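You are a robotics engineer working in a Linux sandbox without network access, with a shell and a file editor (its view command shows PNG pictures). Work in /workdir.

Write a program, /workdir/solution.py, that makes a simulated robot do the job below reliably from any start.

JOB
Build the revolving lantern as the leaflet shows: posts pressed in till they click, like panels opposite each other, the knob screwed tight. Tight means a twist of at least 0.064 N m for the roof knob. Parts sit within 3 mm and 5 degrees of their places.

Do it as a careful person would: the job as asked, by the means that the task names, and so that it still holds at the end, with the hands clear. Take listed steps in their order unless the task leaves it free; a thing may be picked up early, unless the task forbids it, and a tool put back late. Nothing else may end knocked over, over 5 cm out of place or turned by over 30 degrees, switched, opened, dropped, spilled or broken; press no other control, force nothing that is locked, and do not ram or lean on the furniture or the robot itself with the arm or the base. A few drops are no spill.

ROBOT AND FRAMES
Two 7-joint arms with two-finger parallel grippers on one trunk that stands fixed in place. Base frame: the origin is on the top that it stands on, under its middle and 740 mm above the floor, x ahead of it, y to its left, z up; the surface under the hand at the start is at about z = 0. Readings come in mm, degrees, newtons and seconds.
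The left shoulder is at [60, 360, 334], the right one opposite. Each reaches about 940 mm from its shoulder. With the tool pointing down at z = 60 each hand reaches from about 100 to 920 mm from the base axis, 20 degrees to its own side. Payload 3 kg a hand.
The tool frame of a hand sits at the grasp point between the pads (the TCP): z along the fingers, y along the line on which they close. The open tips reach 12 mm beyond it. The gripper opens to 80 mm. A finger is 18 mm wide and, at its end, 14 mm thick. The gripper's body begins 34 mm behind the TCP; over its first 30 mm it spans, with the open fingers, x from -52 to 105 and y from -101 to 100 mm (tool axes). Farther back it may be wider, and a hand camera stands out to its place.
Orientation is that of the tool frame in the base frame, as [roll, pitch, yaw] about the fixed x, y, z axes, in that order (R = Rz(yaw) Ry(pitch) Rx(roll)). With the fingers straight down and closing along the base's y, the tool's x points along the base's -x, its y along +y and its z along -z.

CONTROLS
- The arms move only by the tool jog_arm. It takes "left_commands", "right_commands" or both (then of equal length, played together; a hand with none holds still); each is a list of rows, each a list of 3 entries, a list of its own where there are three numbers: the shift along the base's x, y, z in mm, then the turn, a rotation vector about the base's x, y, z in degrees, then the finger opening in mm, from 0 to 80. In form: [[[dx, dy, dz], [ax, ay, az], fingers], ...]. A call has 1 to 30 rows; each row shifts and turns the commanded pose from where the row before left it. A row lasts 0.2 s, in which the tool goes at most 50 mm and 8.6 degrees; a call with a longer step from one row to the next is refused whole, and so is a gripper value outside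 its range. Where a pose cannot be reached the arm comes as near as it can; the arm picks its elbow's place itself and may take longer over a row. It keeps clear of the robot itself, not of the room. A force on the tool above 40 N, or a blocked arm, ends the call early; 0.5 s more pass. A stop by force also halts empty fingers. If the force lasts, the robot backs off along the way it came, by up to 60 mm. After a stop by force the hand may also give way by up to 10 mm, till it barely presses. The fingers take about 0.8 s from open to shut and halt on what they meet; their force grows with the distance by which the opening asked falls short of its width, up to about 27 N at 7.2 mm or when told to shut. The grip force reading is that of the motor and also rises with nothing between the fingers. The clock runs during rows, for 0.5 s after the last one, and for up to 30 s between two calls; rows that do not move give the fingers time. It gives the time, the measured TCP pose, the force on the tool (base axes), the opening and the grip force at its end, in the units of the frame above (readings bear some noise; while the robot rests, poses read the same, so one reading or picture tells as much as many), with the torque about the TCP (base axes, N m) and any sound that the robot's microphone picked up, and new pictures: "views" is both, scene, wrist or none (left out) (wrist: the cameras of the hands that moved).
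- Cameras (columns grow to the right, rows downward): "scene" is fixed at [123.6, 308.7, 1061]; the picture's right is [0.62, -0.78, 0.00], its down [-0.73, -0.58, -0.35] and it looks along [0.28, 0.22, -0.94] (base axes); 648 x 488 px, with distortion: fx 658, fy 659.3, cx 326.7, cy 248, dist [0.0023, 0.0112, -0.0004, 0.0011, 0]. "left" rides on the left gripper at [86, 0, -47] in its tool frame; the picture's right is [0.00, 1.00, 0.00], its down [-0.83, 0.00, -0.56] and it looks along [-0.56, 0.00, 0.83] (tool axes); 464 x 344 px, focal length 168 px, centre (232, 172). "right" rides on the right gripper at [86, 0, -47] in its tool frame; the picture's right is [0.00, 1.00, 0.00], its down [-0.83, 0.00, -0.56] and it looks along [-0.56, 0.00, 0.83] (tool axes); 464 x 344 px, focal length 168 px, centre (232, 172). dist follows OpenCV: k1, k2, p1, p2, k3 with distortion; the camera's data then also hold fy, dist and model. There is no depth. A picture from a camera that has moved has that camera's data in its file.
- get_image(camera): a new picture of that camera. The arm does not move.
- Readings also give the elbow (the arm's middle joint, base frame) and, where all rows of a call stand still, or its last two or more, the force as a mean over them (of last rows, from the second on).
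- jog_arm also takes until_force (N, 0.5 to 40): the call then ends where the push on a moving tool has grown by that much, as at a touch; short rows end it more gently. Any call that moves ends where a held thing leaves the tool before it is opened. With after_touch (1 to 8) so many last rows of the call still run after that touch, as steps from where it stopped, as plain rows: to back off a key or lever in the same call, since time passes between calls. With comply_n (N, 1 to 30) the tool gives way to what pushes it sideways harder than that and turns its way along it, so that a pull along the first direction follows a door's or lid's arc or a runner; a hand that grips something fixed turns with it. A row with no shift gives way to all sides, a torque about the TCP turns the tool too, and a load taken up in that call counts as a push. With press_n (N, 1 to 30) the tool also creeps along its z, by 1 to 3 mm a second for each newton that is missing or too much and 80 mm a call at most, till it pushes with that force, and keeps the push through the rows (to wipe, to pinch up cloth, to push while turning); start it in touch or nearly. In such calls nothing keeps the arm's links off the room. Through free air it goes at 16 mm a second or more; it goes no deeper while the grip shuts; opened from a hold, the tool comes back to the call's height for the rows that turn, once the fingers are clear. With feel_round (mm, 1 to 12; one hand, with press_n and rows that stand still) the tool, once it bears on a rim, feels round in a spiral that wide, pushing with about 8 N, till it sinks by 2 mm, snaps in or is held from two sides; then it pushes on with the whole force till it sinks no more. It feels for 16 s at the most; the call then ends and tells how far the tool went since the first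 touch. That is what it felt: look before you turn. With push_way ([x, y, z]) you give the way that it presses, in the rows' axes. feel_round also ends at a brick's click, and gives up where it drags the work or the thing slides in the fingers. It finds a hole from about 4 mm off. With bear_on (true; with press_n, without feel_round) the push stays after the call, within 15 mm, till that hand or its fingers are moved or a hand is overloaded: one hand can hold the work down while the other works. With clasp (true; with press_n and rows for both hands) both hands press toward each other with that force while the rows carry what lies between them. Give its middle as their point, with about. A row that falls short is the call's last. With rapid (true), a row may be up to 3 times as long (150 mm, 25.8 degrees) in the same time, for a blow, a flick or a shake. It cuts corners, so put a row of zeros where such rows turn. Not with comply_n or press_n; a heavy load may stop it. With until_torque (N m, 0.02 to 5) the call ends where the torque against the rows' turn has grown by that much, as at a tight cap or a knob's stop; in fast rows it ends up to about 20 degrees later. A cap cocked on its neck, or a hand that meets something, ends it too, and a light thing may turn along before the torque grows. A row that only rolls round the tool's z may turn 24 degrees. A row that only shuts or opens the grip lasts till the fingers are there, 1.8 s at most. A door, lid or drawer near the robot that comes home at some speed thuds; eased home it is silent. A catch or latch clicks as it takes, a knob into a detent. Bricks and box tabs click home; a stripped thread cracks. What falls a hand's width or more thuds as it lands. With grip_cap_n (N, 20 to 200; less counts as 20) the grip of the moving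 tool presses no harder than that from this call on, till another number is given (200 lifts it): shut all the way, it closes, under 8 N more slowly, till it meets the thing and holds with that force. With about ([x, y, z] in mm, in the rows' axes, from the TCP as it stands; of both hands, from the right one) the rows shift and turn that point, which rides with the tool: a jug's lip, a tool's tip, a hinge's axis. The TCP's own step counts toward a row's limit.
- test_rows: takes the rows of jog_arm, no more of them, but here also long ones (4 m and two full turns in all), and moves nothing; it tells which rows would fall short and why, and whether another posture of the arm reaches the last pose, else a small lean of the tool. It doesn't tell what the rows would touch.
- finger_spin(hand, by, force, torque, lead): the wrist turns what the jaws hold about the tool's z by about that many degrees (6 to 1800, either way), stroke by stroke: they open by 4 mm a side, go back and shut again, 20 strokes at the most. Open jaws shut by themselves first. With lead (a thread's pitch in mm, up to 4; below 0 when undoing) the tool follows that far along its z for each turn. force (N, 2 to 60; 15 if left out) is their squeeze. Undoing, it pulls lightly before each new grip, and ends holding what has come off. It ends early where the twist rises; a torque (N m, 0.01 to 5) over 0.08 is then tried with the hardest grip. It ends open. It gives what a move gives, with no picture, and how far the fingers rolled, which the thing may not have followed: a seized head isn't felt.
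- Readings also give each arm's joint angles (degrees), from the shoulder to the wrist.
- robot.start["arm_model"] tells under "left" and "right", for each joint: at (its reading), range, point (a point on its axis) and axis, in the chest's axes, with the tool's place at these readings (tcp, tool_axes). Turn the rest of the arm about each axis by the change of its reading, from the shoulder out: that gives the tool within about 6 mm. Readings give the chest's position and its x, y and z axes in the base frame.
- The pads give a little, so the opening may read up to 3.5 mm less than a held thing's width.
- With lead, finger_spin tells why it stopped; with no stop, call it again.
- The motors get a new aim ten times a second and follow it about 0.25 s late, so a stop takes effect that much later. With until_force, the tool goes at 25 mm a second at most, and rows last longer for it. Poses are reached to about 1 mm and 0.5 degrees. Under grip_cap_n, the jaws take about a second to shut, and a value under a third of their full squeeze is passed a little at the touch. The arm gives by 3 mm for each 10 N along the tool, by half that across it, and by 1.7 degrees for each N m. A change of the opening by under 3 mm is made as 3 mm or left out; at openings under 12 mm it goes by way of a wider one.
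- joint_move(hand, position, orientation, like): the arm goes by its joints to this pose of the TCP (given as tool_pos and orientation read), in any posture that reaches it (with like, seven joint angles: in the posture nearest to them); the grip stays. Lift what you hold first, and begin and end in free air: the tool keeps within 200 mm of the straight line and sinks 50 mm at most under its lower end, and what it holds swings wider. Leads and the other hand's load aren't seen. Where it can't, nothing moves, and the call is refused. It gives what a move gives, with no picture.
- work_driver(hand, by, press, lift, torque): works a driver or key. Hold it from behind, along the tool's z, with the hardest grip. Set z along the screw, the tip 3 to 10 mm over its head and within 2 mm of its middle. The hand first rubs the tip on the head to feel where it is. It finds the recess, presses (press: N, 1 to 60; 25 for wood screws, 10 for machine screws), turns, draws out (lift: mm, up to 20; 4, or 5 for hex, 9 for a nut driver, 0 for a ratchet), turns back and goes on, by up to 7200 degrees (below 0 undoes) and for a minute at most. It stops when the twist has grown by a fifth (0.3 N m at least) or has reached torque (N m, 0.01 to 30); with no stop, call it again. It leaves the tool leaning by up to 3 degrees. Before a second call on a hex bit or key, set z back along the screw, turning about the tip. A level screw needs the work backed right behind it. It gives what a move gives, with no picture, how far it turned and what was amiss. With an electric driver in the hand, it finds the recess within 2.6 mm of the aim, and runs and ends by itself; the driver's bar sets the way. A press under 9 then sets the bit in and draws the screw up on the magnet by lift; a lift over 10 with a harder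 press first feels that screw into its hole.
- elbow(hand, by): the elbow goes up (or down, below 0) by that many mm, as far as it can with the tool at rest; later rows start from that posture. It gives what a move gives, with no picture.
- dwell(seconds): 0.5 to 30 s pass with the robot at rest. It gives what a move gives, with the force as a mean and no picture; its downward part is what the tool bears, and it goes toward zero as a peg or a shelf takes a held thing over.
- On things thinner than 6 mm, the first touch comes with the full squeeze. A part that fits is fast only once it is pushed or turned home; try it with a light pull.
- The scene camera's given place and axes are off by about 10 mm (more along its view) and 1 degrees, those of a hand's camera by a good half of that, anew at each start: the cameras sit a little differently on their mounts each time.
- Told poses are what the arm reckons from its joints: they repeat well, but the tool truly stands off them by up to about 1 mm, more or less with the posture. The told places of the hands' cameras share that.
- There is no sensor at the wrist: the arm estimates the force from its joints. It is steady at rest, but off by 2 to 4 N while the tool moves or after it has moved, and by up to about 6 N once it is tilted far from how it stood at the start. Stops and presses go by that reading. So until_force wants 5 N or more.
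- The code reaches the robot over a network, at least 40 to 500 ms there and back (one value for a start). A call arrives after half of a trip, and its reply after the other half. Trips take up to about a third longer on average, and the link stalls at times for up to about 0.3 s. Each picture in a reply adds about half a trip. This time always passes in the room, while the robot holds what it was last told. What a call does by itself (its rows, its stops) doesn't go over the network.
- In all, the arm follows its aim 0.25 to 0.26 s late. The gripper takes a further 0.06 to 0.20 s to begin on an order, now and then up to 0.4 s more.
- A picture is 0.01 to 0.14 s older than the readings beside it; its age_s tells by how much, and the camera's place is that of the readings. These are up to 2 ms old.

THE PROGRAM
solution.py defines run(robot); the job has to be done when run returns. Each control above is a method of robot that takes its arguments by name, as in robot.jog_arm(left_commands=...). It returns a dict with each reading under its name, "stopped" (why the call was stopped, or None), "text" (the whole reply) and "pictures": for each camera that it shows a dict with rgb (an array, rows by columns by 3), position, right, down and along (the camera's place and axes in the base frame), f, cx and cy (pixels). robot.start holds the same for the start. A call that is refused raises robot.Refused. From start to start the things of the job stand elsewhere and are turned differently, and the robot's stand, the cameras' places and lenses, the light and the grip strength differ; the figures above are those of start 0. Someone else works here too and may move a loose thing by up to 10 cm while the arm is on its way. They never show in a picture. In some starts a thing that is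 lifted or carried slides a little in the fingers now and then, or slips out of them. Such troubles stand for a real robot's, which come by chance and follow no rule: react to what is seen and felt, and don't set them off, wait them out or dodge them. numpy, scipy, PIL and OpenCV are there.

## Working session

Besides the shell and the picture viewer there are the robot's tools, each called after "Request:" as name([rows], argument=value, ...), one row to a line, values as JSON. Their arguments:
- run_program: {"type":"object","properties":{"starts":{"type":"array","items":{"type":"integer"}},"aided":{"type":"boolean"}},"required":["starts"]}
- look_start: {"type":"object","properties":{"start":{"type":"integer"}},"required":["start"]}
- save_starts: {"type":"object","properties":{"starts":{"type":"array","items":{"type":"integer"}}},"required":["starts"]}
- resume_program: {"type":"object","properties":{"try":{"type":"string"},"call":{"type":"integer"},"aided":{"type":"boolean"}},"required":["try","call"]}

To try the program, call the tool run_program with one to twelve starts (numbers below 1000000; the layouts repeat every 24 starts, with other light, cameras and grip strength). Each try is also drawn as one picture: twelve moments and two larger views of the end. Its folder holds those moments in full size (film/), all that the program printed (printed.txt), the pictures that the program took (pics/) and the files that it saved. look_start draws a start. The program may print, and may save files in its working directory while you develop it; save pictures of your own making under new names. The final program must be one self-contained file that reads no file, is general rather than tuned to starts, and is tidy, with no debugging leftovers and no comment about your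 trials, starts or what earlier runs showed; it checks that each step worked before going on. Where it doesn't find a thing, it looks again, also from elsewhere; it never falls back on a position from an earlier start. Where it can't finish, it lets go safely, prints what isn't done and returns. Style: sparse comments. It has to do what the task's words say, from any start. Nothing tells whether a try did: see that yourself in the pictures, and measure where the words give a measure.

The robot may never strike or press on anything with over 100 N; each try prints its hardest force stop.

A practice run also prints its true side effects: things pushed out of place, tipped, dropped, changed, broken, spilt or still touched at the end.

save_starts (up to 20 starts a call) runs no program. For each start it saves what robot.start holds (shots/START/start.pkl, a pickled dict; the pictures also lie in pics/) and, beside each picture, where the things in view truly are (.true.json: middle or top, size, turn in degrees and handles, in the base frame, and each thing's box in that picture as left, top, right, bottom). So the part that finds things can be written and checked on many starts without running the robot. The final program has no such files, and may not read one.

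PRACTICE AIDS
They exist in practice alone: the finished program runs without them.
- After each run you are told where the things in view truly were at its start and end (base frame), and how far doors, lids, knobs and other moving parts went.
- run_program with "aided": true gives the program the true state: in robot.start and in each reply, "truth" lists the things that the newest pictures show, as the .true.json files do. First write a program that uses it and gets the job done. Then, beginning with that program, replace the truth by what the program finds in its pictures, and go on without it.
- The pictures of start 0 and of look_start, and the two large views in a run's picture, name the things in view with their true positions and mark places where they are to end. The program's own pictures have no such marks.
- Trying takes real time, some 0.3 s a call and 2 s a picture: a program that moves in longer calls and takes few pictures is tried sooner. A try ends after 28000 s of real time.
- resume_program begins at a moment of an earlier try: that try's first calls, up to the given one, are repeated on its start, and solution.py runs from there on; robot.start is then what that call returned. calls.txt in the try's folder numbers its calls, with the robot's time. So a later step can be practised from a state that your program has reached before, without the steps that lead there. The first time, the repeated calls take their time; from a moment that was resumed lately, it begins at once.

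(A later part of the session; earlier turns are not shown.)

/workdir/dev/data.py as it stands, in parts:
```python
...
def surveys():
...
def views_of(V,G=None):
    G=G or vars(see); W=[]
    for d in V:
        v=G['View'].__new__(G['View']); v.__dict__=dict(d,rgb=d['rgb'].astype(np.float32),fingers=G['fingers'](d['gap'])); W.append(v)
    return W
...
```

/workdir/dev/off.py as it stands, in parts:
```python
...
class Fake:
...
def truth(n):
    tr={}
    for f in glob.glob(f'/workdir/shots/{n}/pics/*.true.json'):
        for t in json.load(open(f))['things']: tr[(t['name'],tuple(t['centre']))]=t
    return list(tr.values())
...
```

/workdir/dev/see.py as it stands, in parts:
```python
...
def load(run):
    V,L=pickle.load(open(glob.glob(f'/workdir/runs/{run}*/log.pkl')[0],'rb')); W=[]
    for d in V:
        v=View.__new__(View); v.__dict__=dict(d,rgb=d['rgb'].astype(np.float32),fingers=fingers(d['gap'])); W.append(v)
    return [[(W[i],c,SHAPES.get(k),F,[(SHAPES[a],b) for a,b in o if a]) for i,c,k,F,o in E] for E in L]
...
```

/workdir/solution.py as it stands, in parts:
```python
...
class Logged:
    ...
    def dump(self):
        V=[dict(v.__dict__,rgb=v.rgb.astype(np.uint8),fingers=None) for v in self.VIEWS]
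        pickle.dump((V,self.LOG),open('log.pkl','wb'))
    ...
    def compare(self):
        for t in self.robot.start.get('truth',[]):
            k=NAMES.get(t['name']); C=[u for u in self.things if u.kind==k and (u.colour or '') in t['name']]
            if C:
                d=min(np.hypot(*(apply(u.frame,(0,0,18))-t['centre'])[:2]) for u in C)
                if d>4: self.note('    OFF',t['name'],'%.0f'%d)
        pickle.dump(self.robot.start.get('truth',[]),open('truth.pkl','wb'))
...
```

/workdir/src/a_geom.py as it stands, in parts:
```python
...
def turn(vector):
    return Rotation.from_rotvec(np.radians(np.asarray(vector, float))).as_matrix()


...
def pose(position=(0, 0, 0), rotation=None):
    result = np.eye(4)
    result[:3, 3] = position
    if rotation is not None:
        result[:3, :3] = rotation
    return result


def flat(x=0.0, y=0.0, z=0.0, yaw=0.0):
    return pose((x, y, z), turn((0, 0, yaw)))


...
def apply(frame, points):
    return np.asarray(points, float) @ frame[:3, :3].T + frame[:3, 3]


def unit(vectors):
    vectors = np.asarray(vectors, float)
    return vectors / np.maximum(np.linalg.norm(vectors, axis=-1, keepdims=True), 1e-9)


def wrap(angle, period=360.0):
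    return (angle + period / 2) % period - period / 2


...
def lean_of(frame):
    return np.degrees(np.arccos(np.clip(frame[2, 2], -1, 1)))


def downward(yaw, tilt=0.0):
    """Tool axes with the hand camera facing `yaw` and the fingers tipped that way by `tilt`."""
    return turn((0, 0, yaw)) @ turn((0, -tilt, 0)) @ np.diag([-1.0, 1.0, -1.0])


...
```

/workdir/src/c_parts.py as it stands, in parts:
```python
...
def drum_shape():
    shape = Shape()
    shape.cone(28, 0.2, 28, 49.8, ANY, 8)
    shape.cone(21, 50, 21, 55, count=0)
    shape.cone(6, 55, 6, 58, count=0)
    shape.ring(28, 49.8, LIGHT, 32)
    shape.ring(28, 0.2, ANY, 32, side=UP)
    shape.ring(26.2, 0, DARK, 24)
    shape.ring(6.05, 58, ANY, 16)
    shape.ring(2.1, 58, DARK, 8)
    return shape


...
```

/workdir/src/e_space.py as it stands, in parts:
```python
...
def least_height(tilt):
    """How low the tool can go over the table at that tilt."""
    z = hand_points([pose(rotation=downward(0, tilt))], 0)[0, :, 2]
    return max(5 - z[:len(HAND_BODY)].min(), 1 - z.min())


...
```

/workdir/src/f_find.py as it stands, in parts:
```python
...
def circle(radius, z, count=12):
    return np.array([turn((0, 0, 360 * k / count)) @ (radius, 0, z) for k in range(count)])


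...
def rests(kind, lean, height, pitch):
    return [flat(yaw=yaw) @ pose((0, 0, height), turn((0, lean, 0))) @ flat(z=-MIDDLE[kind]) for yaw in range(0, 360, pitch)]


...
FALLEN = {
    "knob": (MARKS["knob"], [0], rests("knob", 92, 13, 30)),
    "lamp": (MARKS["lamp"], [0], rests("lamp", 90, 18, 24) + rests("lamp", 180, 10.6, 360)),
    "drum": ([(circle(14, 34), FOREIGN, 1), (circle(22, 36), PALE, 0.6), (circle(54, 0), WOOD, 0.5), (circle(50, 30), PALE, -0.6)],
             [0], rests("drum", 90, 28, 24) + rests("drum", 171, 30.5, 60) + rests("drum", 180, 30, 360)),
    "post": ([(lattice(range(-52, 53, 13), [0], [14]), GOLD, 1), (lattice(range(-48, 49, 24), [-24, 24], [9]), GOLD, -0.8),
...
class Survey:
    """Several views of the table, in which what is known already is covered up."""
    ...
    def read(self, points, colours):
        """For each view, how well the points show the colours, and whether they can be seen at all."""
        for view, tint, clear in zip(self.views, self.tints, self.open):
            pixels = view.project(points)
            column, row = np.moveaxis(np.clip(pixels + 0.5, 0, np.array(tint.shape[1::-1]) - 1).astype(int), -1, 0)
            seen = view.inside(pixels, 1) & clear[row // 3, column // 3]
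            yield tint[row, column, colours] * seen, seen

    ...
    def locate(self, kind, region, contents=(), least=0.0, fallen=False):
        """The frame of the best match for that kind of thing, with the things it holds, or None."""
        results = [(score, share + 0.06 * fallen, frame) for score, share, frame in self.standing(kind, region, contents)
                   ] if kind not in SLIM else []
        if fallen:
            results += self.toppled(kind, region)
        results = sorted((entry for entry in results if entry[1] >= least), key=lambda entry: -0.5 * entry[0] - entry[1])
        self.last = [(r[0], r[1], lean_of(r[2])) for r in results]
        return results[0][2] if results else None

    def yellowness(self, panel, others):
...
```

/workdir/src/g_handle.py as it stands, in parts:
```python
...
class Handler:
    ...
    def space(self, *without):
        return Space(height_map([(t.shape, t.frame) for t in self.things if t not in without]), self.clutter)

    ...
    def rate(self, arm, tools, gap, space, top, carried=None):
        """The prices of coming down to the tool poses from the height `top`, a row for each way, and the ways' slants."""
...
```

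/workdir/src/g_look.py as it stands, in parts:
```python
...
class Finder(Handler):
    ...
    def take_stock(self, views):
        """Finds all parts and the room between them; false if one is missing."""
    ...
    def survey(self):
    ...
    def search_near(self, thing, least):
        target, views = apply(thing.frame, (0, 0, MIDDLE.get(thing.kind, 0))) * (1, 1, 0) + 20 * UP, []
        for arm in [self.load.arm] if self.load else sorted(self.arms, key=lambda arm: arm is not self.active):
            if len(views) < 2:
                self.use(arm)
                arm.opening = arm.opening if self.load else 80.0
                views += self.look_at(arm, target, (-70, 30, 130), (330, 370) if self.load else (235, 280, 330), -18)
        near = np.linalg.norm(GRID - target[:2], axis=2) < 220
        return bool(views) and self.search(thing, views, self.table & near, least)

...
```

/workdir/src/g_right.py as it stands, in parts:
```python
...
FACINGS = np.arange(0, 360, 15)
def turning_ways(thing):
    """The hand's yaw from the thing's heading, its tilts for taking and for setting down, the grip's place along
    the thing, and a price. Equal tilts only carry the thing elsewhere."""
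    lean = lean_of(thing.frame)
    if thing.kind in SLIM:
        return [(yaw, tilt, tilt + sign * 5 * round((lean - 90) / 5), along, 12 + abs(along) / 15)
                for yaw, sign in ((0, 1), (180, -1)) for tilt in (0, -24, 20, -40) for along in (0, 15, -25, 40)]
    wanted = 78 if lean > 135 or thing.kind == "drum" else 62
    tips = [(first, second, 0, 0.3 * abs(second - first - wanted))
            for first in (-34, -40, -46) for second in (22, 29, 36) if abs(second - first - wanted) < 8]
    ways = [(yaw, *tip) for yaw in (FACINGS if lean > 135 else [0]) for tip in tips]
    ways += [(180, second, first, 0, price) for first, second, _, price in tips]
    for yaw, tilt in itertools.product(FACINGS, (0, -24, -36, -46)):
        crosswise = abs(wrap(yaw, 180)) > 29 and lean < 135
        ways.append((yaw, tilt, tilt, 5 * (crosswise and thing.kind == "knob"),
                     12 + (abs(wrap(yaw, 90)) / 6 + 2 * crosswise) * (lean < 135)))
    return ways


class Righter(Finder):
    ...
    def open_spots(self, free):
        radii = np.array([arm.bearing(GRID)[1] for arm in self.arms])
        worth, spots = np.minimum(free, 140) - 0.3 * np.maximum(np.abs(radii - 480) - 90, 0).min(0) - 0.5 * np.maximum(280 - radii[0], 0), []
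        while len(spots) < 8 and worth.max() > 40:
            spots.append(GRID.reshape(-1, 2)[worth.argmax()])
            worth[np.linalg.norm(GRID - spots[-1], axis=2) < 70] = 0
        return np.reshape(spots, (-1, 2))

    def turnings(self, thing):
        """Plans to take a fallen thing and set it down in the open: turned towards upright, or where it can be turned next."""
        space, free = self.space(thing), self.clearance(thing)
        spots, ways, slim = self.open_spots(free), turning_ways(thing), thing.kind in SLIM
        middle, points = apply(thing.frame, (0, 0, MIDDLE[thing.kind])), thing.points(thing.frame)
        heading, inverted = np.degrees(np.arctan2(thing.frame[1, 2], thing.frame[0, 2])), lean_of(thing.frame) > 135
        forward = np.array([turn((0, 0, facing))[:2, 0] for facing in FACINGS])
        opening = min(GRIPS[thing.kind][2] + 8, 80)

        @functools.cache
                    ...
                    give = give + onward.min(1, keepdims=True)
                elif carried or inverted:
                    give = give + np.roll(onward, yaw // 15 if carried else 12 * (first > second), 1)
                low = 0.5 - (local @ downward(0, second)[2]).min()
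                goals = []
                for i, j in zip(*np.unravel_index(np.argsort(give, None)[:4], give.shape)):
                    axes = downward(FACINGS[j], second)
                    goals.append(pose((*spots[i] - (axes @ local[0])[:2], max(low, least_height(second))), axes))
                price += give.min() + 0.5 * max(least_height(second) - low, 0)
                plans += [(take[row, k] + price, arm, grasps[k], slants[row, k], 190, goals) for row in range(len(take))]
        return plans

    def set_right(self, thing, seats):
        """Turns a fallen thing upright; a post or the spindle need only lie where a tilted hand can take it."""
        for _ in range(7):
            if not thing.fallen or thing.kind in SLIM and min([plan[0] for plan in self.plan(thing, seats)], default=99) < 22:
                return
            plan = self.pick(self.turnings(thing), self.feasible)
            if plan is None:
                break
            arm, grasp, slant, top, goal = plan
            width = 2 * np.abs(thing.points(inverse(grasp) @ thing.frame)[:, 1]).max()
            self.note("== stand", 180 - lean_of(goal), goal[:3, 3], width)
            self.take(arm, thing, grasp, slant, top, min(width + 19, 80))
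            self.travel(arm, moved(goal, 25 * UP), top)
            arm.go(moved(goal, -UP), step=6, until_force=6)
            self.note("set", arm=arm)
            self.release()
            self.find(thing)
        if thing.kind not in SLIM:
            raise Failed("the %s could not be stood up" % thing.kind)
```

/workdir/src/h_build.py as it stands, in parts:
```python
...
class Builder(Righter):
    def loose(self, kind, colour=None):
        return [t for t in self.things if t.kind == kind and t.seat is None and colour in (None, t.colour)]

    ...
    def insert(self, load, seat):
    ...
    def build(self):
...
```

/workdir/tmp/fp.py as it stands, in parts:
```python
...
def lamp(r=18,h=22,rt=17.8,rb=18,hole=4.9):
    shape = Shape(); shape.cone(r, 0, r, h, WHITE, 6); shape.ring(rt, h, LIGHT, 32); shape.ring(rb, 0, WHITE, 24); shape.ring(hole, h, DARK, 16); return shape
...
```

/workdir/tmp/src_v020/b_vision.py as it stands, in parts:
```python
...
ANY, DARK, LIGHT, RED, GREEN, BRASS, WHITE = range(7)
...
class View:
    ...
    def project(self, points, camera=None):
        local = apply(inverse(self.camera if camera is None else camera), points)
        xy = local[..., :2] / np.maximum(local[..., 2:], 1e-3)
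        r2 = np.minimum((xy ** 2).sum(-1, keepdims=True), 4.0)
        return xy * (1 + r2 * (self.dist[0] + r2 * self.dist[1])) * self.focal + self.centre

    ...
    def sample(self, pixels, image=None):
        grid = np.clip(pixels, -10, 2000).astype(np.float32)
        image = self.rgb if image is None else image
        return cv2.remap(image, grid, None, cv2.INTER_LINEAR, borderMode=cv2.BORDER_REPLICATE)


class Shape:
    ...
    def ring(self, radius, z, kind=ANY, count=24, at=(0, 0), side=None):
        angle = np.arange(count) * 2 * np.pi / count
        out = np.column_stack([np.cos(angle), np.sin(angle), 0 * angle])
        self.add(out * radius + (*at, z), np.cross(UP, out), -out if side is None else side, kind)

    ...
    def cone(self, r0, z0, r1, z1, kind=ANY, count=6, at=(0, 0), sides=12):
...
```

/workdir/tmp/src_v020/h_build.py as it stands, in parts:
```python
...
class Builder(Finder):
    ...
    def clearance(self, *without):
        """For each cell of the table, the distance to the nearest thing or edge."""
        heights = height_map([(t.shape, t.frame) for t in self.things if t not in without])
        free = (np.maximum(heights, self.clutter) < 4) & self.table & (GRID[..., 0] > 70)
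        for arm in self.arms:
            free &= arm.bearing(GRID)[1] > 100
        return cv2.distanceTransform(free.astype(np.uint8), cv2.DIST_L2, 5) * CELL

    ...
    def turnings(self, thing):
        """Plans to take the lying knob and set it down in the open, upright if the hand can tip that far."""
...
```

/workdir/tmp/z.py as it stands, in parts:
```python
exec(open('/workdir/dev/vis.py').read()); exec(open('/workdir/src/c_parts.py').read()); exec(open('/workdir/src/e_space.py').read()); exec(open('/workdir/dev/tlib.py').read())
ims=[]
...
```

View /workdir/tmp/a.png

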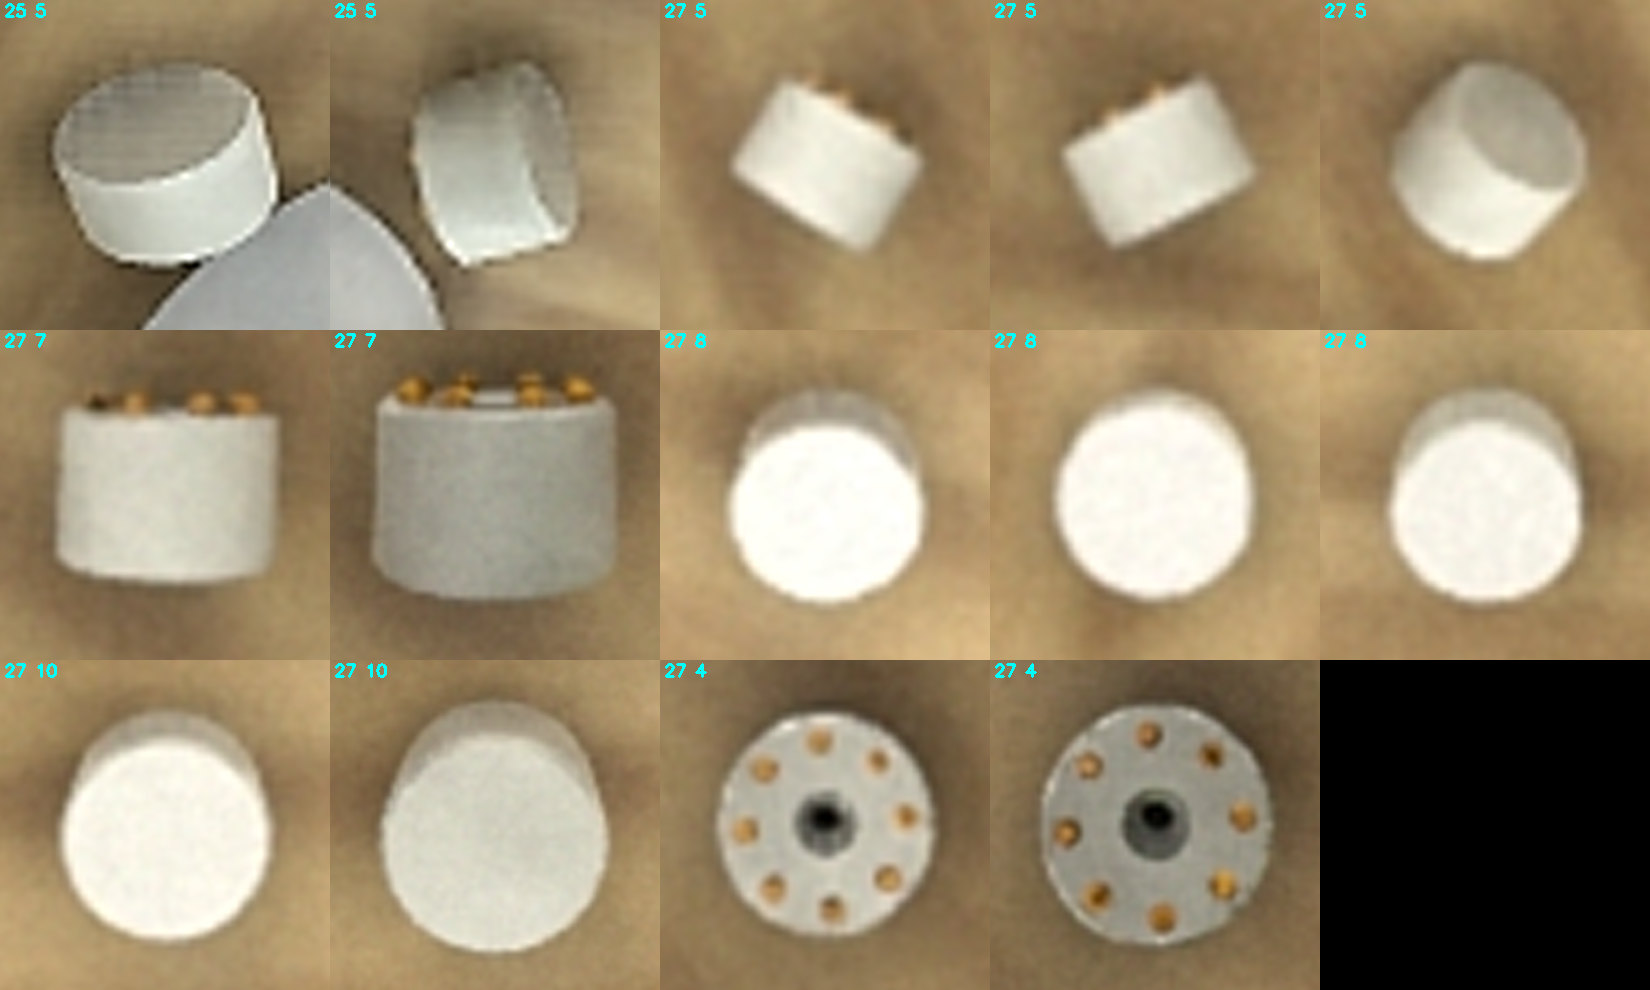

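```bash
cd /workdir && python3 - <<'E'
def sub(f,a,b,n=1):
    s=open(f).read(); assert s.count(a)>=1,(f,a); open(f,'w').write(s.replace(a,b) if n==0 else s.replace(a,b,n))
A,B,C,D,Es,F,G,L,H=['src/'+x for x in ('a_geom.py','b_vision.py','c_parts.py','d_arm.py','e_space.py','f_find.py','g_handle.py','g_look.py','h_build.py')]
sub(C,'''    shape.ring(26.2, 0, DARK, 24)
''','''    shape.ring(26.2, 0.4, DARK, 24)
    shape.cone(28, 0.2, 28, 3, count=0, sides=36)
''')
sub(F,'''rests("lamp", 90, 18, 24) + rests("lamp", 180, 10.6, 360)),''','''rests("lamp", 90, 18, 24) + rests("lamp", 180, 10.6, 360)),''')
sub(F,'''        return results[0][2] if results else None
''','''        if results and kind == "lamp" and fallen and not self.hole_shows(results[0][2]):
            return results[0][2] @ pose((0, 0, 21.6), turn((180, 0, 0)))
        return results[0][2] if results else None

    def hole_shows(self, lamp):
        """Whether the lamp's dark hole is at the end where this frame has it."""
        vote = 0.0
        for view, (z, sign) in itertools.product(self.views, ((21.6, 1), (0, -1))):
            facing = sign * unit(view.camera[:3, 3] - apply(lamp, (0, 0, z))) @ lamp[:3, 2]
            middle, round_it = (view.sample(view.project(apply(lamp, circle(radius, z)))[None])[0].mean(1) for radius in (2, 9))
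            vote += sign * max(facing - 0.1, 0) * (np.clip(1 - middle.min() / (np.median(round_it) + 1), 0, 0.45) - 0.2)
        return vote >= 0
''')
sub(L,'''(235, 280, 330), -18)''','''(235, 280, 330), -6 if thing.kind == "lamp" else -18)''')
E
cat > tmp/t3.py <<'E'
import sys,time; sys.path.insert(0,'/workdir/dev')
from see import *
for run,ns in (('023_start25',[5]),('023_start27',[5,7,8,10,4,11])):
    L=load(run)
    for n in ns:
        S=Survey([e[0] for e in L[n]]); F=L[n][0][3]
        print(run,n,'%.0f'%lean_of(F),F[:3,2].round(1),S.hole_shows(F),S.hole_shows(F@pose((0, 0, 21.6), turn((180, 0, 0)))))
E
python3 tmp/t3.py
cat > tmp/t4.py <<'E'
import sys,time; sys.path.insert(0,'/workdir/dev')
from off import *
from data import surveys, views_of
class O(Logged,Builder):
    def note(s,*a,**k): pass
S=surveys(); name='023_start27'
d=O(Fake(3)); d.take_stock(views_of(S[name][0],globals())); d.active=d.arms[0]
th=d.loose('lamp')[0]; th.frame=flat(520,-128)@FALLEN['lamp'][2][-1]
free=d.clearance(th); spots=d.open_spots(free); sp=d.space(th); print(spots)
for arm in d.arms:
  for tilt in (-46,-44,22,29,36):
    print(arm.hand,tilt,least_height(tilt).round(1))
    for s in spots[:2]: print('    ',' '.join('%2.0f'%min(x,99) for x in d.rate(arm,[pose((*s,least_height(tilt)),downward(f,tilt)) for f in FACINGS],60,sp,190)[0][0]))
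P=d.turnings(th); P.sort(key=lambda p:p[0])
for p in P[:3]+[p for p in P if abs(lean_of(p[2])-lean_of(p[5][0]))>3][:3]: print(p[0],p[1].hand,180-lean_of(p[2]),180-lean_of(p[5][0]),p[5][0][:3,3])
E
python3 tmp/t4.py
```

```text
023_start25 5 90 [-0.7  0.7 -0. ] True False
023_start27 5 90 [ 0.8  0.6 -0. ] False True
023_start27 7 89 [0.8 0.6 0. ] True False
023_start27 8 180 [-0. -0. -1.] True False
023_start27 10 179 [-0. -0. -1.] True False
023_start27 4 0 [0. 0. 1.] True False
023_start27 11 180 [-0. -0. -1.] True False
[[ 520. -128.]
 [ 592. -128.]
 [ 468.  -80.]
 [ 664. -128.]
 [ 144. -180.]
 [ 372.  -68.]
 [ 504. -200.]
 [ 128.   88.]]
left -46 16.1
     38 26 26 26 26 26 27 99 99 99 10  7  7  6 16 26 26 26 99 99 99 99 99 99
     99 99 27 26 26 27 27 99 99 99 29 27 16 26 26 26 26 99 99 99 99 99 99 99
left -44 15.9
     25 24 24 24 24 24 24 99 99 99 12  5  4  4 14 14 24 24 35 99 99 99 99 99
     99 99 24 24 24 24 25 99 99 99 26 25 19 24 24 24 24 99 99 99 99 99 99 99
left 22 15.5
     26 27 99 99 99 99 99 99 27 26  5  4  4 24  4  4 24 24 24  4  9  4  4  5
     25 26 27 99 99 99 99 99 42 99 99 25 24 24 24 24 24 24 24 24 24 24 24 24
left 29 20.3
     30 99 99 99 99 99 99 99 29 28  4  7  6 26 26 26 26 26 26  6 21 12  8  9
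     28 29 99 99 99 99 99 99 99 99 99 99 99 26 26 26 26 26 26 26 26 26 26 27
left 36 34.6
     99 99 99 99 99 99 99 99 99 99 21  7  6 26 26 26 26 26 26  7 27 12 99 99
     15 99 99 99 99 99 99 99 99 99 99 99 99 38 26 26 26 26 26 26 26 26 28 29
right -46 16.1
     26 26 26 26 26 26 26 26 26 26  7  8 10 99 99 99 99 27 26 26 26 26 26 26
     26 26 26 26 26 26 26 26 26 26 27 28 20 99 99 99 28 27 26 26 26 26 26 26
right -44 15.9
     24 24 24 24 24 24 24 24 24 24  9  5  7 99 99 99 99 25 24 24 24 24 24 24
     24 24 24 24 24 24 24 24 24 24 24 25 22 99 99 99 25 24 24 24 24 24 24 24
right 22 15.5
     99 99 24 25  4  4  4 24 24 24  4  4  5 25  6  7 99 99 99 99 99 99 99 99
     26 25 24 24 24 24 24 24 24 24  9 24 25 25 26 27 99 99 99 99 99 99 99 27
right 29 20.3
     99 99 29 29 12  6  6 26 26 26  3  7  7 27 18 29 99 99 99 99 99 99 99 99
     99 31 27 27 26 26 26 26 26 26 26 27 27 28 28 30 99 99 99 99 99 99 99 99
right 36 34.6
     99 99 99 30 13  7 11 26 26 26  6  7  7 27 28 29 99 99 99 99 99 99 99 99
     99 99 29 28 27 26 26 26 26 26 26 27 27 28 28 30 99 99 99 99 99 99 99 99
16.026728361845016 left 23.99999999999997 23.999999999999943 [ 520.   -128.     16.12]
16.026728361845016 left 23.99999999999997 23.999999999999943 [ 520.   -128.     16.12]
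16.026728361845016 left 36.0 36.0 [ 520.  -128.    16.5]
17.77049722374158 left 46.0 29.0 [ 525.27 -128.     21.91]
17.96792788807287 left 46.0 29.0 [ 525.27 -128.     21.61]
18.65509060863977 right 46.0 29.0 [ 525.27 -128.     21.8 ]
```

```bash
cd /workdir && python3 - <<'E'
def sub(f,a,b,n=1):
    s=open(f).read(); assert s.count(a)>=1,(f,a); open(f,'w').write(s.replace(a,b) if n==0 else s.replace(a,b,n))
A,B,C,D,Es,F,G,L,H=['src/'+x for x in ('a_geom.py','b_vision.py','c_parts.py','d_arm.py','e_space.py','f_find.py','g_handle.py','g_look.py','h_build.py')]
R='src/g_right.py'
sub(F,'max(facing - 0.1, 0)','max(facing - 0.17, 0)')
sub(R,'''along, 12 + abs(along) / 15)''','''along, abs(along) / 15)''')
sub(R,'''                     12 + (abs(wrap(yaw, 90))''','''                     (abs(wrap(yaw, 90))''')
sub(R,'def turnings(self, thing):','def turnings(self, thing, toll):')
sub(R,'''or where it can be turned next."""''','''or, for
        the price `toll`, only carried to where it can be turned next."""''')
sub(R,'''price += give.min() + 0.5''','''price += toll * carried + give.min() + 0.5''')
sub(R,'''        for _ in range(7):
            if not thing.fallen or''','''        toll = 16
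        for _ in range(7):
            if not thing.fallen or''')
sub(R,'self.turnings(thing), self','self.turnings(thing, toll), self')
sub(R,'''            width = 2 * np''','''            toll = 16 if abs(lean_of(goal) - lean_of(grasp)) > 3 else toll + 10
            width = 2 * np''')
E
cat > dev/e9.py <<'E'
class Dev(Logged,Builder):
    def find(self,thing,least=0.55):
        try: super().find(thing,least)
        finally:
            self.truth(self.active,thing.kind,near=thing.place)
            self.note('found',thing.kind,apply(thing.frame,(0,0,{'lamp':12,'spindle':52,'drum':29,'post':68.5,'knob':18}.get(thing.kind,0))),lean_of(thing.frame))
def run(robot):
    d=Dev(robot)
    try: d.survey(); d.compare(); d.build(); d.note('DONE')
    except Exception: d.note('EXC',traceback.format_exc()[-900:])
    d.note('doubts',d.doubts); d.dump()
E
cat > tmp/s.sh <<'E'
#!/bin/bash
for r in runs/$1*/; do echo "== $r $(grep -c '^shut' $r/notes.txt) grips; $(grep -c SLID $r/notes.txt) slid"; sed 's/ M\[[^]]*\]//; s/; the commanded pose.*//; s/  */ /g' $r/notes.txt | grep -E "^(LOST|Setback|Blocked|BUMP|MISS|JOINT|short|DONE|doubts|found|knob|FORCED|.*Failed:|.*Error| OFF)" | cut -c1-${2:-150}; done
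E
chmod +x tmp/s.sh; ./mk e9
```

```text
(no output)
```

Request:
run_program(starts=[28,29,31,33,34,35], aided=true)

```text
start 28: the program ran to its end; ended at 1027 s after 493 calls; force stops 0; side effects: none; picture: runs/024_start28/film.png
truly, at the start (base frame, mm): lantern base middle [228.0, -90.0, 11.0], turned 80.0 degrees; red lantern panel middle [364.0, 398.0, 59.0], turned -111.0 degrees; yellow lantern panel middle [438.0, 369.0, 59.0], turned -111.0 degrees; red lantern panel middle [401.0, 384.0, 59.0], turned -111.0 degrees; yellow lantern panel middle [476.0, 354.0, 59.0], turned -111.0 degrees; round lamp middle [157.0, 253.0, 12.0], turned 99.0 degrees; brass spindle middle [240.0, 260.0, 56.0], turned -90.0 degrees; picture drum middle [393.0, -173.0, 29.0], turned 87.0 degrees; top frame middle [202.0, 116.0, 6.0], turned 107.0 degrees; lantern roof middle [425.0, 16.0, 36.0], turned -165.0 degrees; grooved post middle [420.0, 260.0, 75.0], turned -90.0 degrees; grooved post middle [375.0, 260.0, 75.0], turned -90.0 degrees; grooved post middle [330.0, 260.0, 75.0], turned -90.0 degrees; grooved post middle [285.0, 260.0, 75.0], turned -90.0 degrees; roof knob middle [378.0, 186.0, 13.0], turned -149.0 degrees; lantern leaflet middle [647.0, 81.0, 133.0], turned -91.0 degrees
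truly, at the end (base frame, mm): lantern base middle [228.0, -90.0, 11.0], turned 80.0 degrees; red lantern panel middle [364.0, 398.0, 59.0], turned -111.0 degrees; red lantern panel middle [401.0, 384.0, 59.0], turned -111.0 degrees; round lamp middle [215.0, 211.0, 12.0], turned -132.0 degrees; brass spindle middle [240.0, 260.0, 56.0], turned -90.0 degrees; picture drum middle [393.0, -173.0, 29.0], turned 87.0 degrees; top frame middle [202.0, 116.0, 6.0], turned 106.0 degrees; lantern roof middle [425.0, 16.0, 36.0], turned -165.0 degrees; grooved post middle [420.0, 260.0, 75.0], turned -90.0 degrees; grooved post middle [375.0, 260.0, 75.0], turned -90.0 degrees; grooved post middle [330.0, 260.0, 75.0], turned -90.0 degrees; grooved post middle [285.0, 260.0, 75.0], turned -90.0 degrees; roof knob middle [378.0, 186.0, 13.0], turned -149.0 degrees; post holder middle [330.0, 260.0, 10.0], turned 90.0 degrees; panel holder middle [418.0, 377.0, 11.0], turned -111.0 degrees; steel gear middle [340.0, -805.0, 9.0], turned -81.0 degrees

start 29: the program ran to its end; ended at 408 s after 270 calls; force stops 0; side effects: none; picture: runs/024_start29/film.png
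truly, at the start (base frame, mm): lantern base middle [214.0, -11.0, 11.0], turned -74.0 degrees; red lantern panel middle [398.0, 473.0, 59.0], turned -87.0 degrees; yellow lantern panel middle [478.0, 477.0, 59.0], turned -87.0 degrees; red lantern panel middle [438.0, 475.0, 59.0], turned -87.0 degrees; yellow lantern panel middle [518.0, 479.0, 59.0], turned -87.0 degrees; round lamp middle [165.0, 451.0, 12.0], turned -175.0 degrees; brass spindle middle [285.0, 380.0, 56.0], turned -97.0 degrees; picture drum middle [331.0, 245.0, 29.0], turned -149.0 degrees; top frame middle [190.0, 222.0, 6.0], turned -162.0 degrees; lantern roof middle [460.0, 233.0, 36.0], turned 2.0 degrees; grooved post middle [463.0, 357.0, 75.0], turned -97.0 degrees; grooved post middle [419.0, 363.0, 75.0], turned -97.0 degrees; grooved post middle [374.0, 369.0, 75.0], turned -97.0 degrees; grooved post middle [329.0, 375.0, 75.0], turned -97.0 degrees; roof knob middle [241.0, 484.0, 13.0], turned 167.0 degrees; panel holder middle [456.0, 476.0, 11.0], turned -87.0 degrees
truly, at the end (base frame, mm): lantern base middle [214.0, -11.0, 11.0], turned -74.0 degrees; red lantern panel middle [398.0, 473.0, 59.0], turned -87.0 degrees; yellow lantern panel middle [478.0, 477.0, 59.0], turned -87.0 degrees; red lantern panel middle [438.0, 475.0, 59.0], turned -87.0 degrees; yellow lantern panel middle [518.0, 479.0, 59.0], turned -87.0 degrees; round lamp middle [214.0, -11.0, 26.0], turned -1.0 degrees; brass spindle middle [285.0, 380.0, 56.0], turned -97.0 degrees; picture drum middle [331.0, 245.0, 29.0], turned -149.0 degrees; top frame middle [190.0, 222.0, 6.0], turned -162.0 degrees; lantern roof middle [460.0, 233.0, 36.0], turned 2.0 degrees; grooved post middle [463.0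, 357.0, 75.0], turned -97.0 degrees; grooved post middle [419.0, 363.0, 75.0], turned -97.0 degrees; grooved post middle [374.0, 369.0, 75.0], turned -97.0 degrees; grooved post middle [329.0, 375.0, 75.0], turned -97.0 degrees; roof knob middle [241.0, 484.0, 13.0], turned 167.0 degrees; steel gear middle [340.0, -705.0, 9.0], turned -81.0 degrees

start 31: the program ran to its end; ended at 717 s after 357 calls; force stops 1, the hardest at 54 N; side effects: none; picture: runs/024_start31/film.png
truly, at the start (base frame, mm): lantern base middle [182.0, 47.0, 11.0], turned -151.0 degrees; red lantern panel middle [346.0, 468.0, 59.0], turned -73.0 degrees; yellow lantern panel middle [422.0, 492.0, 59.0], turned -73.0 degrees; red lantern panel middle [384.0, 480.0, 59.0], turned -73.0 degrees; yellow lantern panel middle [461.0, 503.0, 59.0], turned -73.0 degrees; round lamp middle [523.0, 404.0, 12.0], turned 99.0 degrees; brass spindle middle [240.0, 360.0, 56.0], turned -90.0 degrees; picture drum middle [380.0, -59.0, 29.0], turned -116.0 degrees; top frame middle [256.0, 245.0, 6.0], turned -93.0 degrees; lantern roof middle [423.0, 164.0, 36.0], turned 79.0 degrees; grooved post middle [420.0, 360.0, 75.0], turned -90.0 degrees; grooved post middle [375.0, 360.0, 75.0], turned -90.0 degrees; grooved post middle [330.0, 360.0, 75.0], turned -90.0 degrees; grooved post middle [285.0, 360.0, 75.0], turned -90.0 degrees; roof knob middle [161.0, 427.0, 13.0], turned 155.0 degrees; lantern leaflet middle [631.0, 136.0, 133.0], turned -93.0 degrees
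truly, at the end (base frame, mm): lantern base middle [181.0, 44.0, 11.0], turned -150.0 degrees; red lantern panel middle [208.0, -3.0, 76.0], turned -151.0 degrees; yellow lantern panel middle [228.0, 70.0, 76.0], turned -61.0 degrees; red lantern panel middle [154.0, 91.0, 76.0], turned -150.0 degrees; yellow lantern panel middle [460.0, 505.0, 59.0], turned -71.0 degrees; round lamp middle [181.0, 43.0, 26.0], turned 30.0 degrees; brass spindle middle [181.0, 42.0, 72.0], turned -63.0 degrees; picture drum middle [181.0, 43.0, 87.0], turned -86.0 degrees; top frame middle [256.0, 245.0, 6.0], turned -93.0 degrees; lantern roof middle [423.0, 164.0, 36.0], turned 79.0 degrees; grooved post middle [107.0, 64.0, 78.0], turned 120.0 degrees; grooved post middle [161.0, -30.0, 78.0], turned 120.0 degrees; grooved post middle [255.0, 23.0, 78.0], turned -151.0 degrees; grooved post middle [201.0, 117.0, 78.0], turned -150.0 degrees; bronze bush middle [235.0, -150.0, 11.0], turned -90.0 degrees; bronze bush middle [305.0, -150.0, 11.0], turned -90.0 degrees

start 33: the program ran to its end; ended at 1057 s after 601 calls; force stops 0; side effects: none; picture: runs/024_start33/film.png
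truly, at the start (base frame, mm): lantern base middle [198.0, -58.0, 11.0], turned 99.0 degrees; red lantern panel middle [353.0, 376.0, 59.0], turned -87.0 degrees; yellow lantern panel middle [433.0, 380.0, 59.0], turned -87.0 degrees; red lantern panel middle [393.0, 378.0, 59.0], turned -87.0 degrees; yellow lantern panel middle [473.0, 381.0, 59.0], turned -87.0 degrees; round lamp middle [606.0, 339.0, 12.0], turned 20.0 degrees; brass spindle middle [320.0, 250.0, 56.0], turned -85.0 degrees; picture drum middle [387.0, -91.0, 29.0], turned 6.0 degrees; top frame middle [143.0, 132.0, 6.0], turned -14.0 degrees; lantern roof middle [411.0, 89.0, 36.0], turned 166.0 degrees; grooved post middle [499.0, 267.0, 75.0], turned -85.0 degrees; grooved post middle [454.0, 263.0, 75.0], turned -85.0 degrees; grooved post middle [409.0, 258.0, 75.0], turned -85.0 degrees; grooved post middle [365.0, 254.0, 75.0], turned -85.0 degrees; roof knob middle [213.0, 393.0, 13.0], turned 41.0 degrees; lantern leaflet middle [647.0, 55.0, 133.0], turned -88.0 degrees
truly, at the end (base frame, mm): lantern base middle [193.0, -56.0, 11.0], turned 100.0 degrees; red lantern panel middle [353.0, 376.0, 59.0], turned -87.0 degrees; yellow lantern panel middle [433.0, 380.0, 59.0], turned -87.0 degrees; red lantern panel middle [393.0, 378.0, 59.0], turned -87.0 degrees; yellow lantern panel middle [473.0, 381.0, 59.0], turned -87.0 degrees; round lamp middle [606.0, 334.0, 12.0], turned 13.0 degrees; brass spindle middle [320.0, 250.0, 56.0], turned -85.0 degrees; picture drum middle [387.0, -91.0, 29.0], turned 6.0 degrees; top frame middle [143.0, 132.0, 6.0], turned -14.0 degrees; lantern roof middle [411.0, 89.0, 36.0], turned 166.0 degrees; grooved post middle [499.0, 267.0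, 75.0], turned -85.0 degrees; grooved post middle [454.0, 263.0, 75.0], turned -85.0 degrees; grooved post middle [409.0, 258.0, 75.0], turned -85.0 degrees; grooved post middle [365.0, 254.0, 75.0], turned -85.0 degrees; roof knob middle [213.0, 393.0, 13.0], turned 41.0 degrees; panel holder middle [411.0, 379.0, 11.0], turned -87.0 degrees

start 34: the program ran to its end; ended at 1858 s after 912 calls; force stops 0; side effects: lt frame is still touched; picture: runs/024_start34/film.png
truly, at the start (base frame, mm): lantern base middle [245.0, -61.0, 11.0], turned -159.0 degrees; red lantern panel middle [443.0, 326.0, 59.0], turned -60.0 degrees; yellow lantern panel middle [512.0, 367.0, 59.0], turned -60.0 degrees; red lantern panel middle [478.0, 346.0, 59.0], turned -60.0 degrees; yellow lantern panel middle [547.0, 387.0, 59.0], turned -60.0 degrees; round lamp middle [246.0, 377.0, 12.0], turned -139.0 degrees; brass spindle middle [188.0, 271.0, 56.0], turned -91.0 degrees; picture drum middle [412.0, -72.0, 29.0], turned 36.0 degrees; top frame middle [275.0, 120.0, 6.0], turned -90.0 degrees; lantern roof middle [444.0, 120.0, 36.0], turned 15.0 degrees; grooved post middle [368.0, 268.0, 75.0], turned -91.0 degrees; grooved post middle [323.0, 269.0, 75.0], turned -91.0 degrees; grooved post middle [278.0, 270.0, 75.0], turned -91.0 degrees; grooved post middle [233.0, 270.0, 75.0], turned -91.0 degrees; roof knob middle [107.0, 141.0, 13.0], turned -144.0 degrees; lantern leaflet middle [654.0, 42.0, 133.0], turned -89.0 degrees
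truly, at the end (base frame, mm): lantern base middle [244.0, -61.0, 11.0], turned -160.0 degrees; red lantern panel middle [294.0, -42.0, 76.0], turned -70.0 degrees; yellow lantern panel middle [225.0, -11.0, 76.0], turned -160.0 degrees; red lantern panel middle [194.0, -79.0, 76.0], turned -70.0 degrees; yellow lantern panel middle [263.0, -111.0, 76.0], turned -160.0 degrees; top frame middle [298.0, -30.0, 250.0], turned 72.0 degrees; lantern roof middle [444.0, 120.0, 36.0], turned 15.0 degrees; grooved post middle [212.0, -130.0, 78.0], turned 110.0 degrees; grooved post middle [276.0, 9.0, 78.0], turned -160.0 degrees; grooved post middle [314.0, -93.0, 78.0], turned -160.0 degrees; roof knob middle [107.0, 141.0, 13.0], turned -144.0 degrees; bronze bush middle [305.0, -250.0, 11.0], turned -90.0 degrees; bronze bush middle [235.0, -250.0, 11.0], turned -90.0 degrees; juice strainer middle [390.0, -250.0, 13.0], turned -90.0 degrees; ringed roller middle [255.0, -345.0, 70.0], turned -90.0 degrees; fluted roller middle [345.0, -345.0, 81.0], turned -90.0 degrees

start 35: the program ran to its end; ended at 777 s after 559 calls; force stops 0; side effects: none; picture: runs/024_start35/film.png
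truly, at the start (base frame, mm): lantern base middle [219.0, -39.0, 11.0], turned 179.0 degrees; red lantern panel middle [470.0, 326.0, 59.0], turned -88.0 degrees; yellow lantern panel middle [550.0, 329.0, 59.0], turned -88.0 degrees; red lantern panel middle [510.0, 327.0, 59.0], turned -88.0 degrees; yellow lantern panel middle [590.0, 330.0, 59.0], turned -88.0 degrees; round lamp middle [493.0, 425.0, 12.0], turned -30.0 degrees; brass spindle middle [233.0, 282.0, 56.0], turned -97.0 degrees; picture drum middle [394.0, -115.0, 29.0], turned -150.0 degrees; top frame middle [213.0, 127.0, 6.0], turned -92.0 degrees; lantern roof middle [446.0, 50.0, 36.0], turned 73.0 degrees; grooved post middle [412.0, 260.0, 75.0], turned -97.0 degrees; grooved post middle [367.0, 266.0, 75.0], turned -97.0 degrees; grooved post middle [322.0, 271.0, 75.0], turned -97.0 degrees; grooved post middle [278.0, 276.0, 75.0], turned -97.0 degrees; roof knob middle [233.0, 424.0, 13.0], turned 133.0 degrees; lantern leaflet middle [656.0, 53.0, 133.0], turned -90.0 degrees
truly, at the end (base frame, mm): lantern base middle [221.0, -39.0, 11.0], turned 178.0 degrees; red lantern panel middle [223.0, 14.0, 76.0], turned 178.0 degrees; yellow lantern panel middle [166.0, -38.0, 76.0], turned -92.0 degrees; red lantern panel middle [220.0, -93.0, 76.0], turned 178.0 degrees; yellow lantern panel middle [274.0, -41.0, 76.0], turned -92.0 degrees; round lamp middle [222.0, -39.0, 26.0], turned -32.0 degrees; brass spindle middle [222.0, -39.0, 72.0], turned -52.0 degrees; picture drum middle [221.0, -39.0, 87.0], turned -42.0 degrees; top frame middle [221.0, -38.0, 138.0], turned 178.0 degrees; lantern roof middle [220.0, -38.0, 172.0], turned 88.0 degrees; grooved post middle [165.0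, -92.0, 78.0], turned 89.0 degrees; grooved post middle [273.0, -95.0, 78.0], turned 178.0 degrees; grooved post middle [168.0, 16.0, 78.0], turned -92.0 degrees; grooved post middle [276.0, 13.0, 78.0], turned -92.0 degrees; roof knob middle [233.0, 424.0, 13.0], turned 133.0 degrees; bronze bush middle [305.0, -250.0, 11.0], turned -90.0 degrees
```

```bash
cd /workdir; tmp/s.sh 024
```

```text
== runs/024_start28/ 3 grips; 2 slid
found base [232.6 -85.59 2.48] 0.00
 OFF yellow lantern panel 4
 OFF red lantern panel 4
MISS lamp 5.64
MISS lamp 5.62
MISS lamp 5.49
MISS lamp 13.41
MISS lamp 5.68
MISS lamp 5.44
MISS lamp 12.71
MISS lamp 13.83
Blocked: the lamp does not go into its place
MISS lamp 5.48
MISS lamp 5.53
MISS lamp 5.44
MISS lamp 5.45
MISS lamp 5.64
MISS lamp 5.41
MISS lamp 13.18
MISS lamp 13.47
Blocked: the lamp does not go into its place
MISS lamp 5.45
MISS lamp 5.53
MISS lamp 12.14
MISS lamp 7.58
MISS lamp 5.43
MISS lamp 5.76
MISS lamp 13.54
MISS lamp 13.22
Blocked: the lamp does not go into its place
Setback: the lamp could not be brought to its place
found lamp [159.52 251.14 18.72] 0.49
MISS lamp 5.72
MISS lamp 5.12
MISS lamp 4.82
MISS lamp 11.72
MISS lamp 12.32
MISS lamp 11.43
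MISS lamp 5.23
MISS lamp 12.43
Blocked: the lamp does not go into its place
MISS lamp 9.85
MISS lamp 10.72
MISS lamp 9.82
MISS lamp 11.03
MISS lamp 10.53
MISS lamp 9.23
MISS lamp 7.73
MISS lamp 11.43
Blocked: the lamp does not go into its place
MISS lamp 9.22
MISS lamp 8.72
MISS lamp 7.22
MISS lamp 8.72
MISS lamp 7.94
MISS lamp 8.21
MISS lamp 7.01
MISS lamp 8.82
Blocked: the lamp does not go into its place
Setback: the lamp could not be brought to its place
found lamp [155.29 253.96 16.49] 0.63
JOINT MOVE right hand would fall short: row 1 (row 1: the arm would meet the other arm; short by 21.0 mm and 0.0 degrees; another posture of the arm r
LOST lamp l t903 [206.5 181.9 164.8] F[-1.5 -0.3 -0.4] gap 0.0/29 stopped in row 6 (left hand): the held thing left the tool
Setback: the lamp is not in the fingers
found lamp [215.69 210.88 15.34] 0.00
<run_path>.Failed: the lamp is not to be found
doubts []
== runs/024_start29/ 1 grips; 0 slid
 OFF grooved post 10
 OFF grooved post 7
 OFF grooved post 6
 OFF roof knob 20
Setback: the lamp could not be reached: the lamp is not where it was
found lamp [143.22 537.86 14.04] 0.00
Setback: the spindle could not be reached: the left hand was stopped over the spindle
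found spindle [283.75 380.3 56.33] 0.89
<run_path>.Failed: the spindle is not to be found
doubts []
== runs/024_start31/ 11 grips; 0 slid
 OFF grooved post 7
 OFF grooved post 6
 OFF grooved post 4
<run_path>.Failed: no way to bring the panel to its place
doubts []
== runs/024_start33/ 4 grips; 9 slid
 OFF round lamp 6
 OFF grooved post 5
 OFF roof knob 8
MISS lamp 12.99
MISS lamp 5.72
MISS lamp 4.19
MISS lamp 12.29
MISS lamp 10.97
MISS lamp 4.28
MISS lamp 12.08
MISS lamp 12.36
Blocked: the lamp does not go into its place
MISS lamp 5.00
MISS lamp 4.98
MISS lamp 5.15
MISS lamp 4.93
MISS lamp 5.08
MISS lamp 5.14
MISS lamp 12.62
MISS lamp 12.64
Blocked: the lamp does not go into its place
Setback: the lamp could not be brought to its place
found lamp [606.47 336.99 16.27] 0.14
MISS lamp 4.63
MISS lamp 4.64
MISS lamp 5.12
MISS lamp 13.05
MISS lamp 4.89
MISS lamp 4.59
MISS lamp 5.13
MISS lamp 12.97
Blocked: the lamp does not go into its place
MISS lamp 4.73
MISS lamp 4.87
MISS lamp 5.01
MISS lamp 12.62
MISS lamp 4.59
MISS lamp 12.41
MISS lamp 12.23
MISS lamp 12.78
Blocked: the lamp does not go into its place
MISS lamp 4.93
MISS lamp 4.36
MISS lamp 4.71
MISS lamp 12.64
MISS lamp 4.59
MISS lamp 4.71
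MISS lamp 12.16
MISS lamp 12.84
Blocked: the lamp does not go into its place
Setback: the lamp could not be brought to its place
found lamp [606.57 336.52 16.32] 0.32
MISS lamp 4.56
MISS lamp 4.48
MISS lamp 4.81
MISS lamp 12.80
MISS lamp 12.11
MISS lamp 4.59
MISS lamp 11.94
MISS lamp 12.80
Blocked: the lamp does not go into its place
MISS lamp 4.51
MISS lamp 4.28
MISS lamp 4.57
MISS lamp 12.54
MISS lamp 4.53
MISS lamp 11.79
MISS lamp 4.49
MISS lamp 12.83
Blocked: the lamp does not go into its place
MISS lamp 5.27
MISS lamp 5.36
MISS lamp 5.30
MISS lamp 12.91
MISS lamp 12.30
MISS lamp 5.07
MISS lamp 12.58
MISS lamp 13.17
Blocked: the lamp does not go into its place
Setback: the lamp could not be brought to its place
found lamp [605.98 335.45 16.38] 0.31
MISS lamp 4.43
MISS lamp 4.59
MISS lamp 11.86
MISS lamp 13.36
MISS lamp 4.99
MISS lamp 4.70
MISS lamp 5.11
MISS lamp 13.01
Blocked: the lamp does not go into its place
MISS lamp 6.67
MISS lamp 6.76
MISS lamp 4.78
MISS lamp 12.61
MISS lamp 4.86
MISS lamp 6.72
MISS lamp 12.50
MISS lamp 13.13
Blocked: the lamp does not go into its place
MISS lamp 5.43
MISS lamp 5.40
MISS lamp 5.27
MISS lamp 13.22
MISS lamp 5.02
MISS lamp 5.05
MISS lamp 12.94
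MISS lamp 13.31
Blocked: the lamp does not go into its place
Setback: the lamp could not be brought to its place
found lamp [606.26 334.23 16.33] 0.50
<run_path>.Failed: no way to bring the lamp to its place
doubts []
== runs/024_start34/ 17 grips; 1 slid
MISS lamp 4.38
MISS lamp 4.25
MISS lamp 4.05
MISS lamp 11.86
MISS lamp 4.12
MISS lamp 4.35
MISS lamp 12.04
MISS lamp 12.58
Blocked: the lamp does not go into its place
MISS lamp 4.40
MISS lamp 4.54
MISS lamp 4.35
MISS lamp 4.36
MISS lamp 4.53
MISS lamp 4.42
MISS lamp 11.99
MISS lamp 12.34
Blocked: the lamp does not go into its place
MISS lamp 4.15
MISS lamp 4.37
MISS lamp 4.39
MISS lamp 12.15
MISS lamp 4.37
MISS lamp 4.29
MISS lamp 11.74
MISS lamp 12.29
Blocked: the lamp does not go into its place
Setback: the lamp could not be brought to its place
found lamp [247.44 375.98 13.21] 0.00
MISS lamp 4.63
MISS lamp 4.34
MISS lamp 10.71
MISS lamp 4.24
MISS lamp 4.28
MISS lamp 4.20
MISS lamp 11.92
MISS lamp 12.42
Blocked: the lamp does not go into its place
MISS lamp 4.25
MISS frame 4.64
MISS frame 3.86
MISS frame 4.04
MISS frame 4.24
MISS frame 3.95
MISS frame 3.92
MISS frame 18.10
MISS frame 18.42
Blocked: the frame does not go into its place
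MISS frame 3.95
MISS frame 4.00
MISS frame 3.89
MISS frame 4.26
MISS frame 4.14
MISS frame 3.95
MISS frame 18.30
MISS frame 18.14
Blocked: the frame does not go into its place
MISS frame 3.83
MISS frame 4.01
MISS frame 3.91
MISS frame 18.18
MISS frame 3.86
MISS frame 4.15
MISS frame 17.95
MISS frame 18.03
Blocked: the frame does not go into its place
Setback: the frame could not be brought to its place
found frame [276.37 119.85 4.32] 0.13
MISS frame 4.13
MISS frame 3.81
MISS frame 4.12
MISS frame 15.00
MISS frame 3.78
MISS frame 14.57
MISS frame 4.00
MISS frame 17.62
Blocked: the frame does not go into its place
MISS frame 18.09
MISS frame 3.68
MISS frame 3.60
MISS frame 3.90
MISS frame 3.56
found base [231.17 -64.44 2.34] 0.00
<run_path>.Failed: the base is not to be found
doubts []
== runs/024_start35/ 13 grips; 3 slid
 OFF round lamp 4
 OFF roof knob 12
MISS lamp 4.27
MISS lamp 4.40
MISS spindle 14.01
Setback: the drum could not be reached: the drum is not where it was
found drum [ 471.14 -152.79 30.12] 0.00
<run_path>.Failed: no way to bring the knob to its place
doubts []
```

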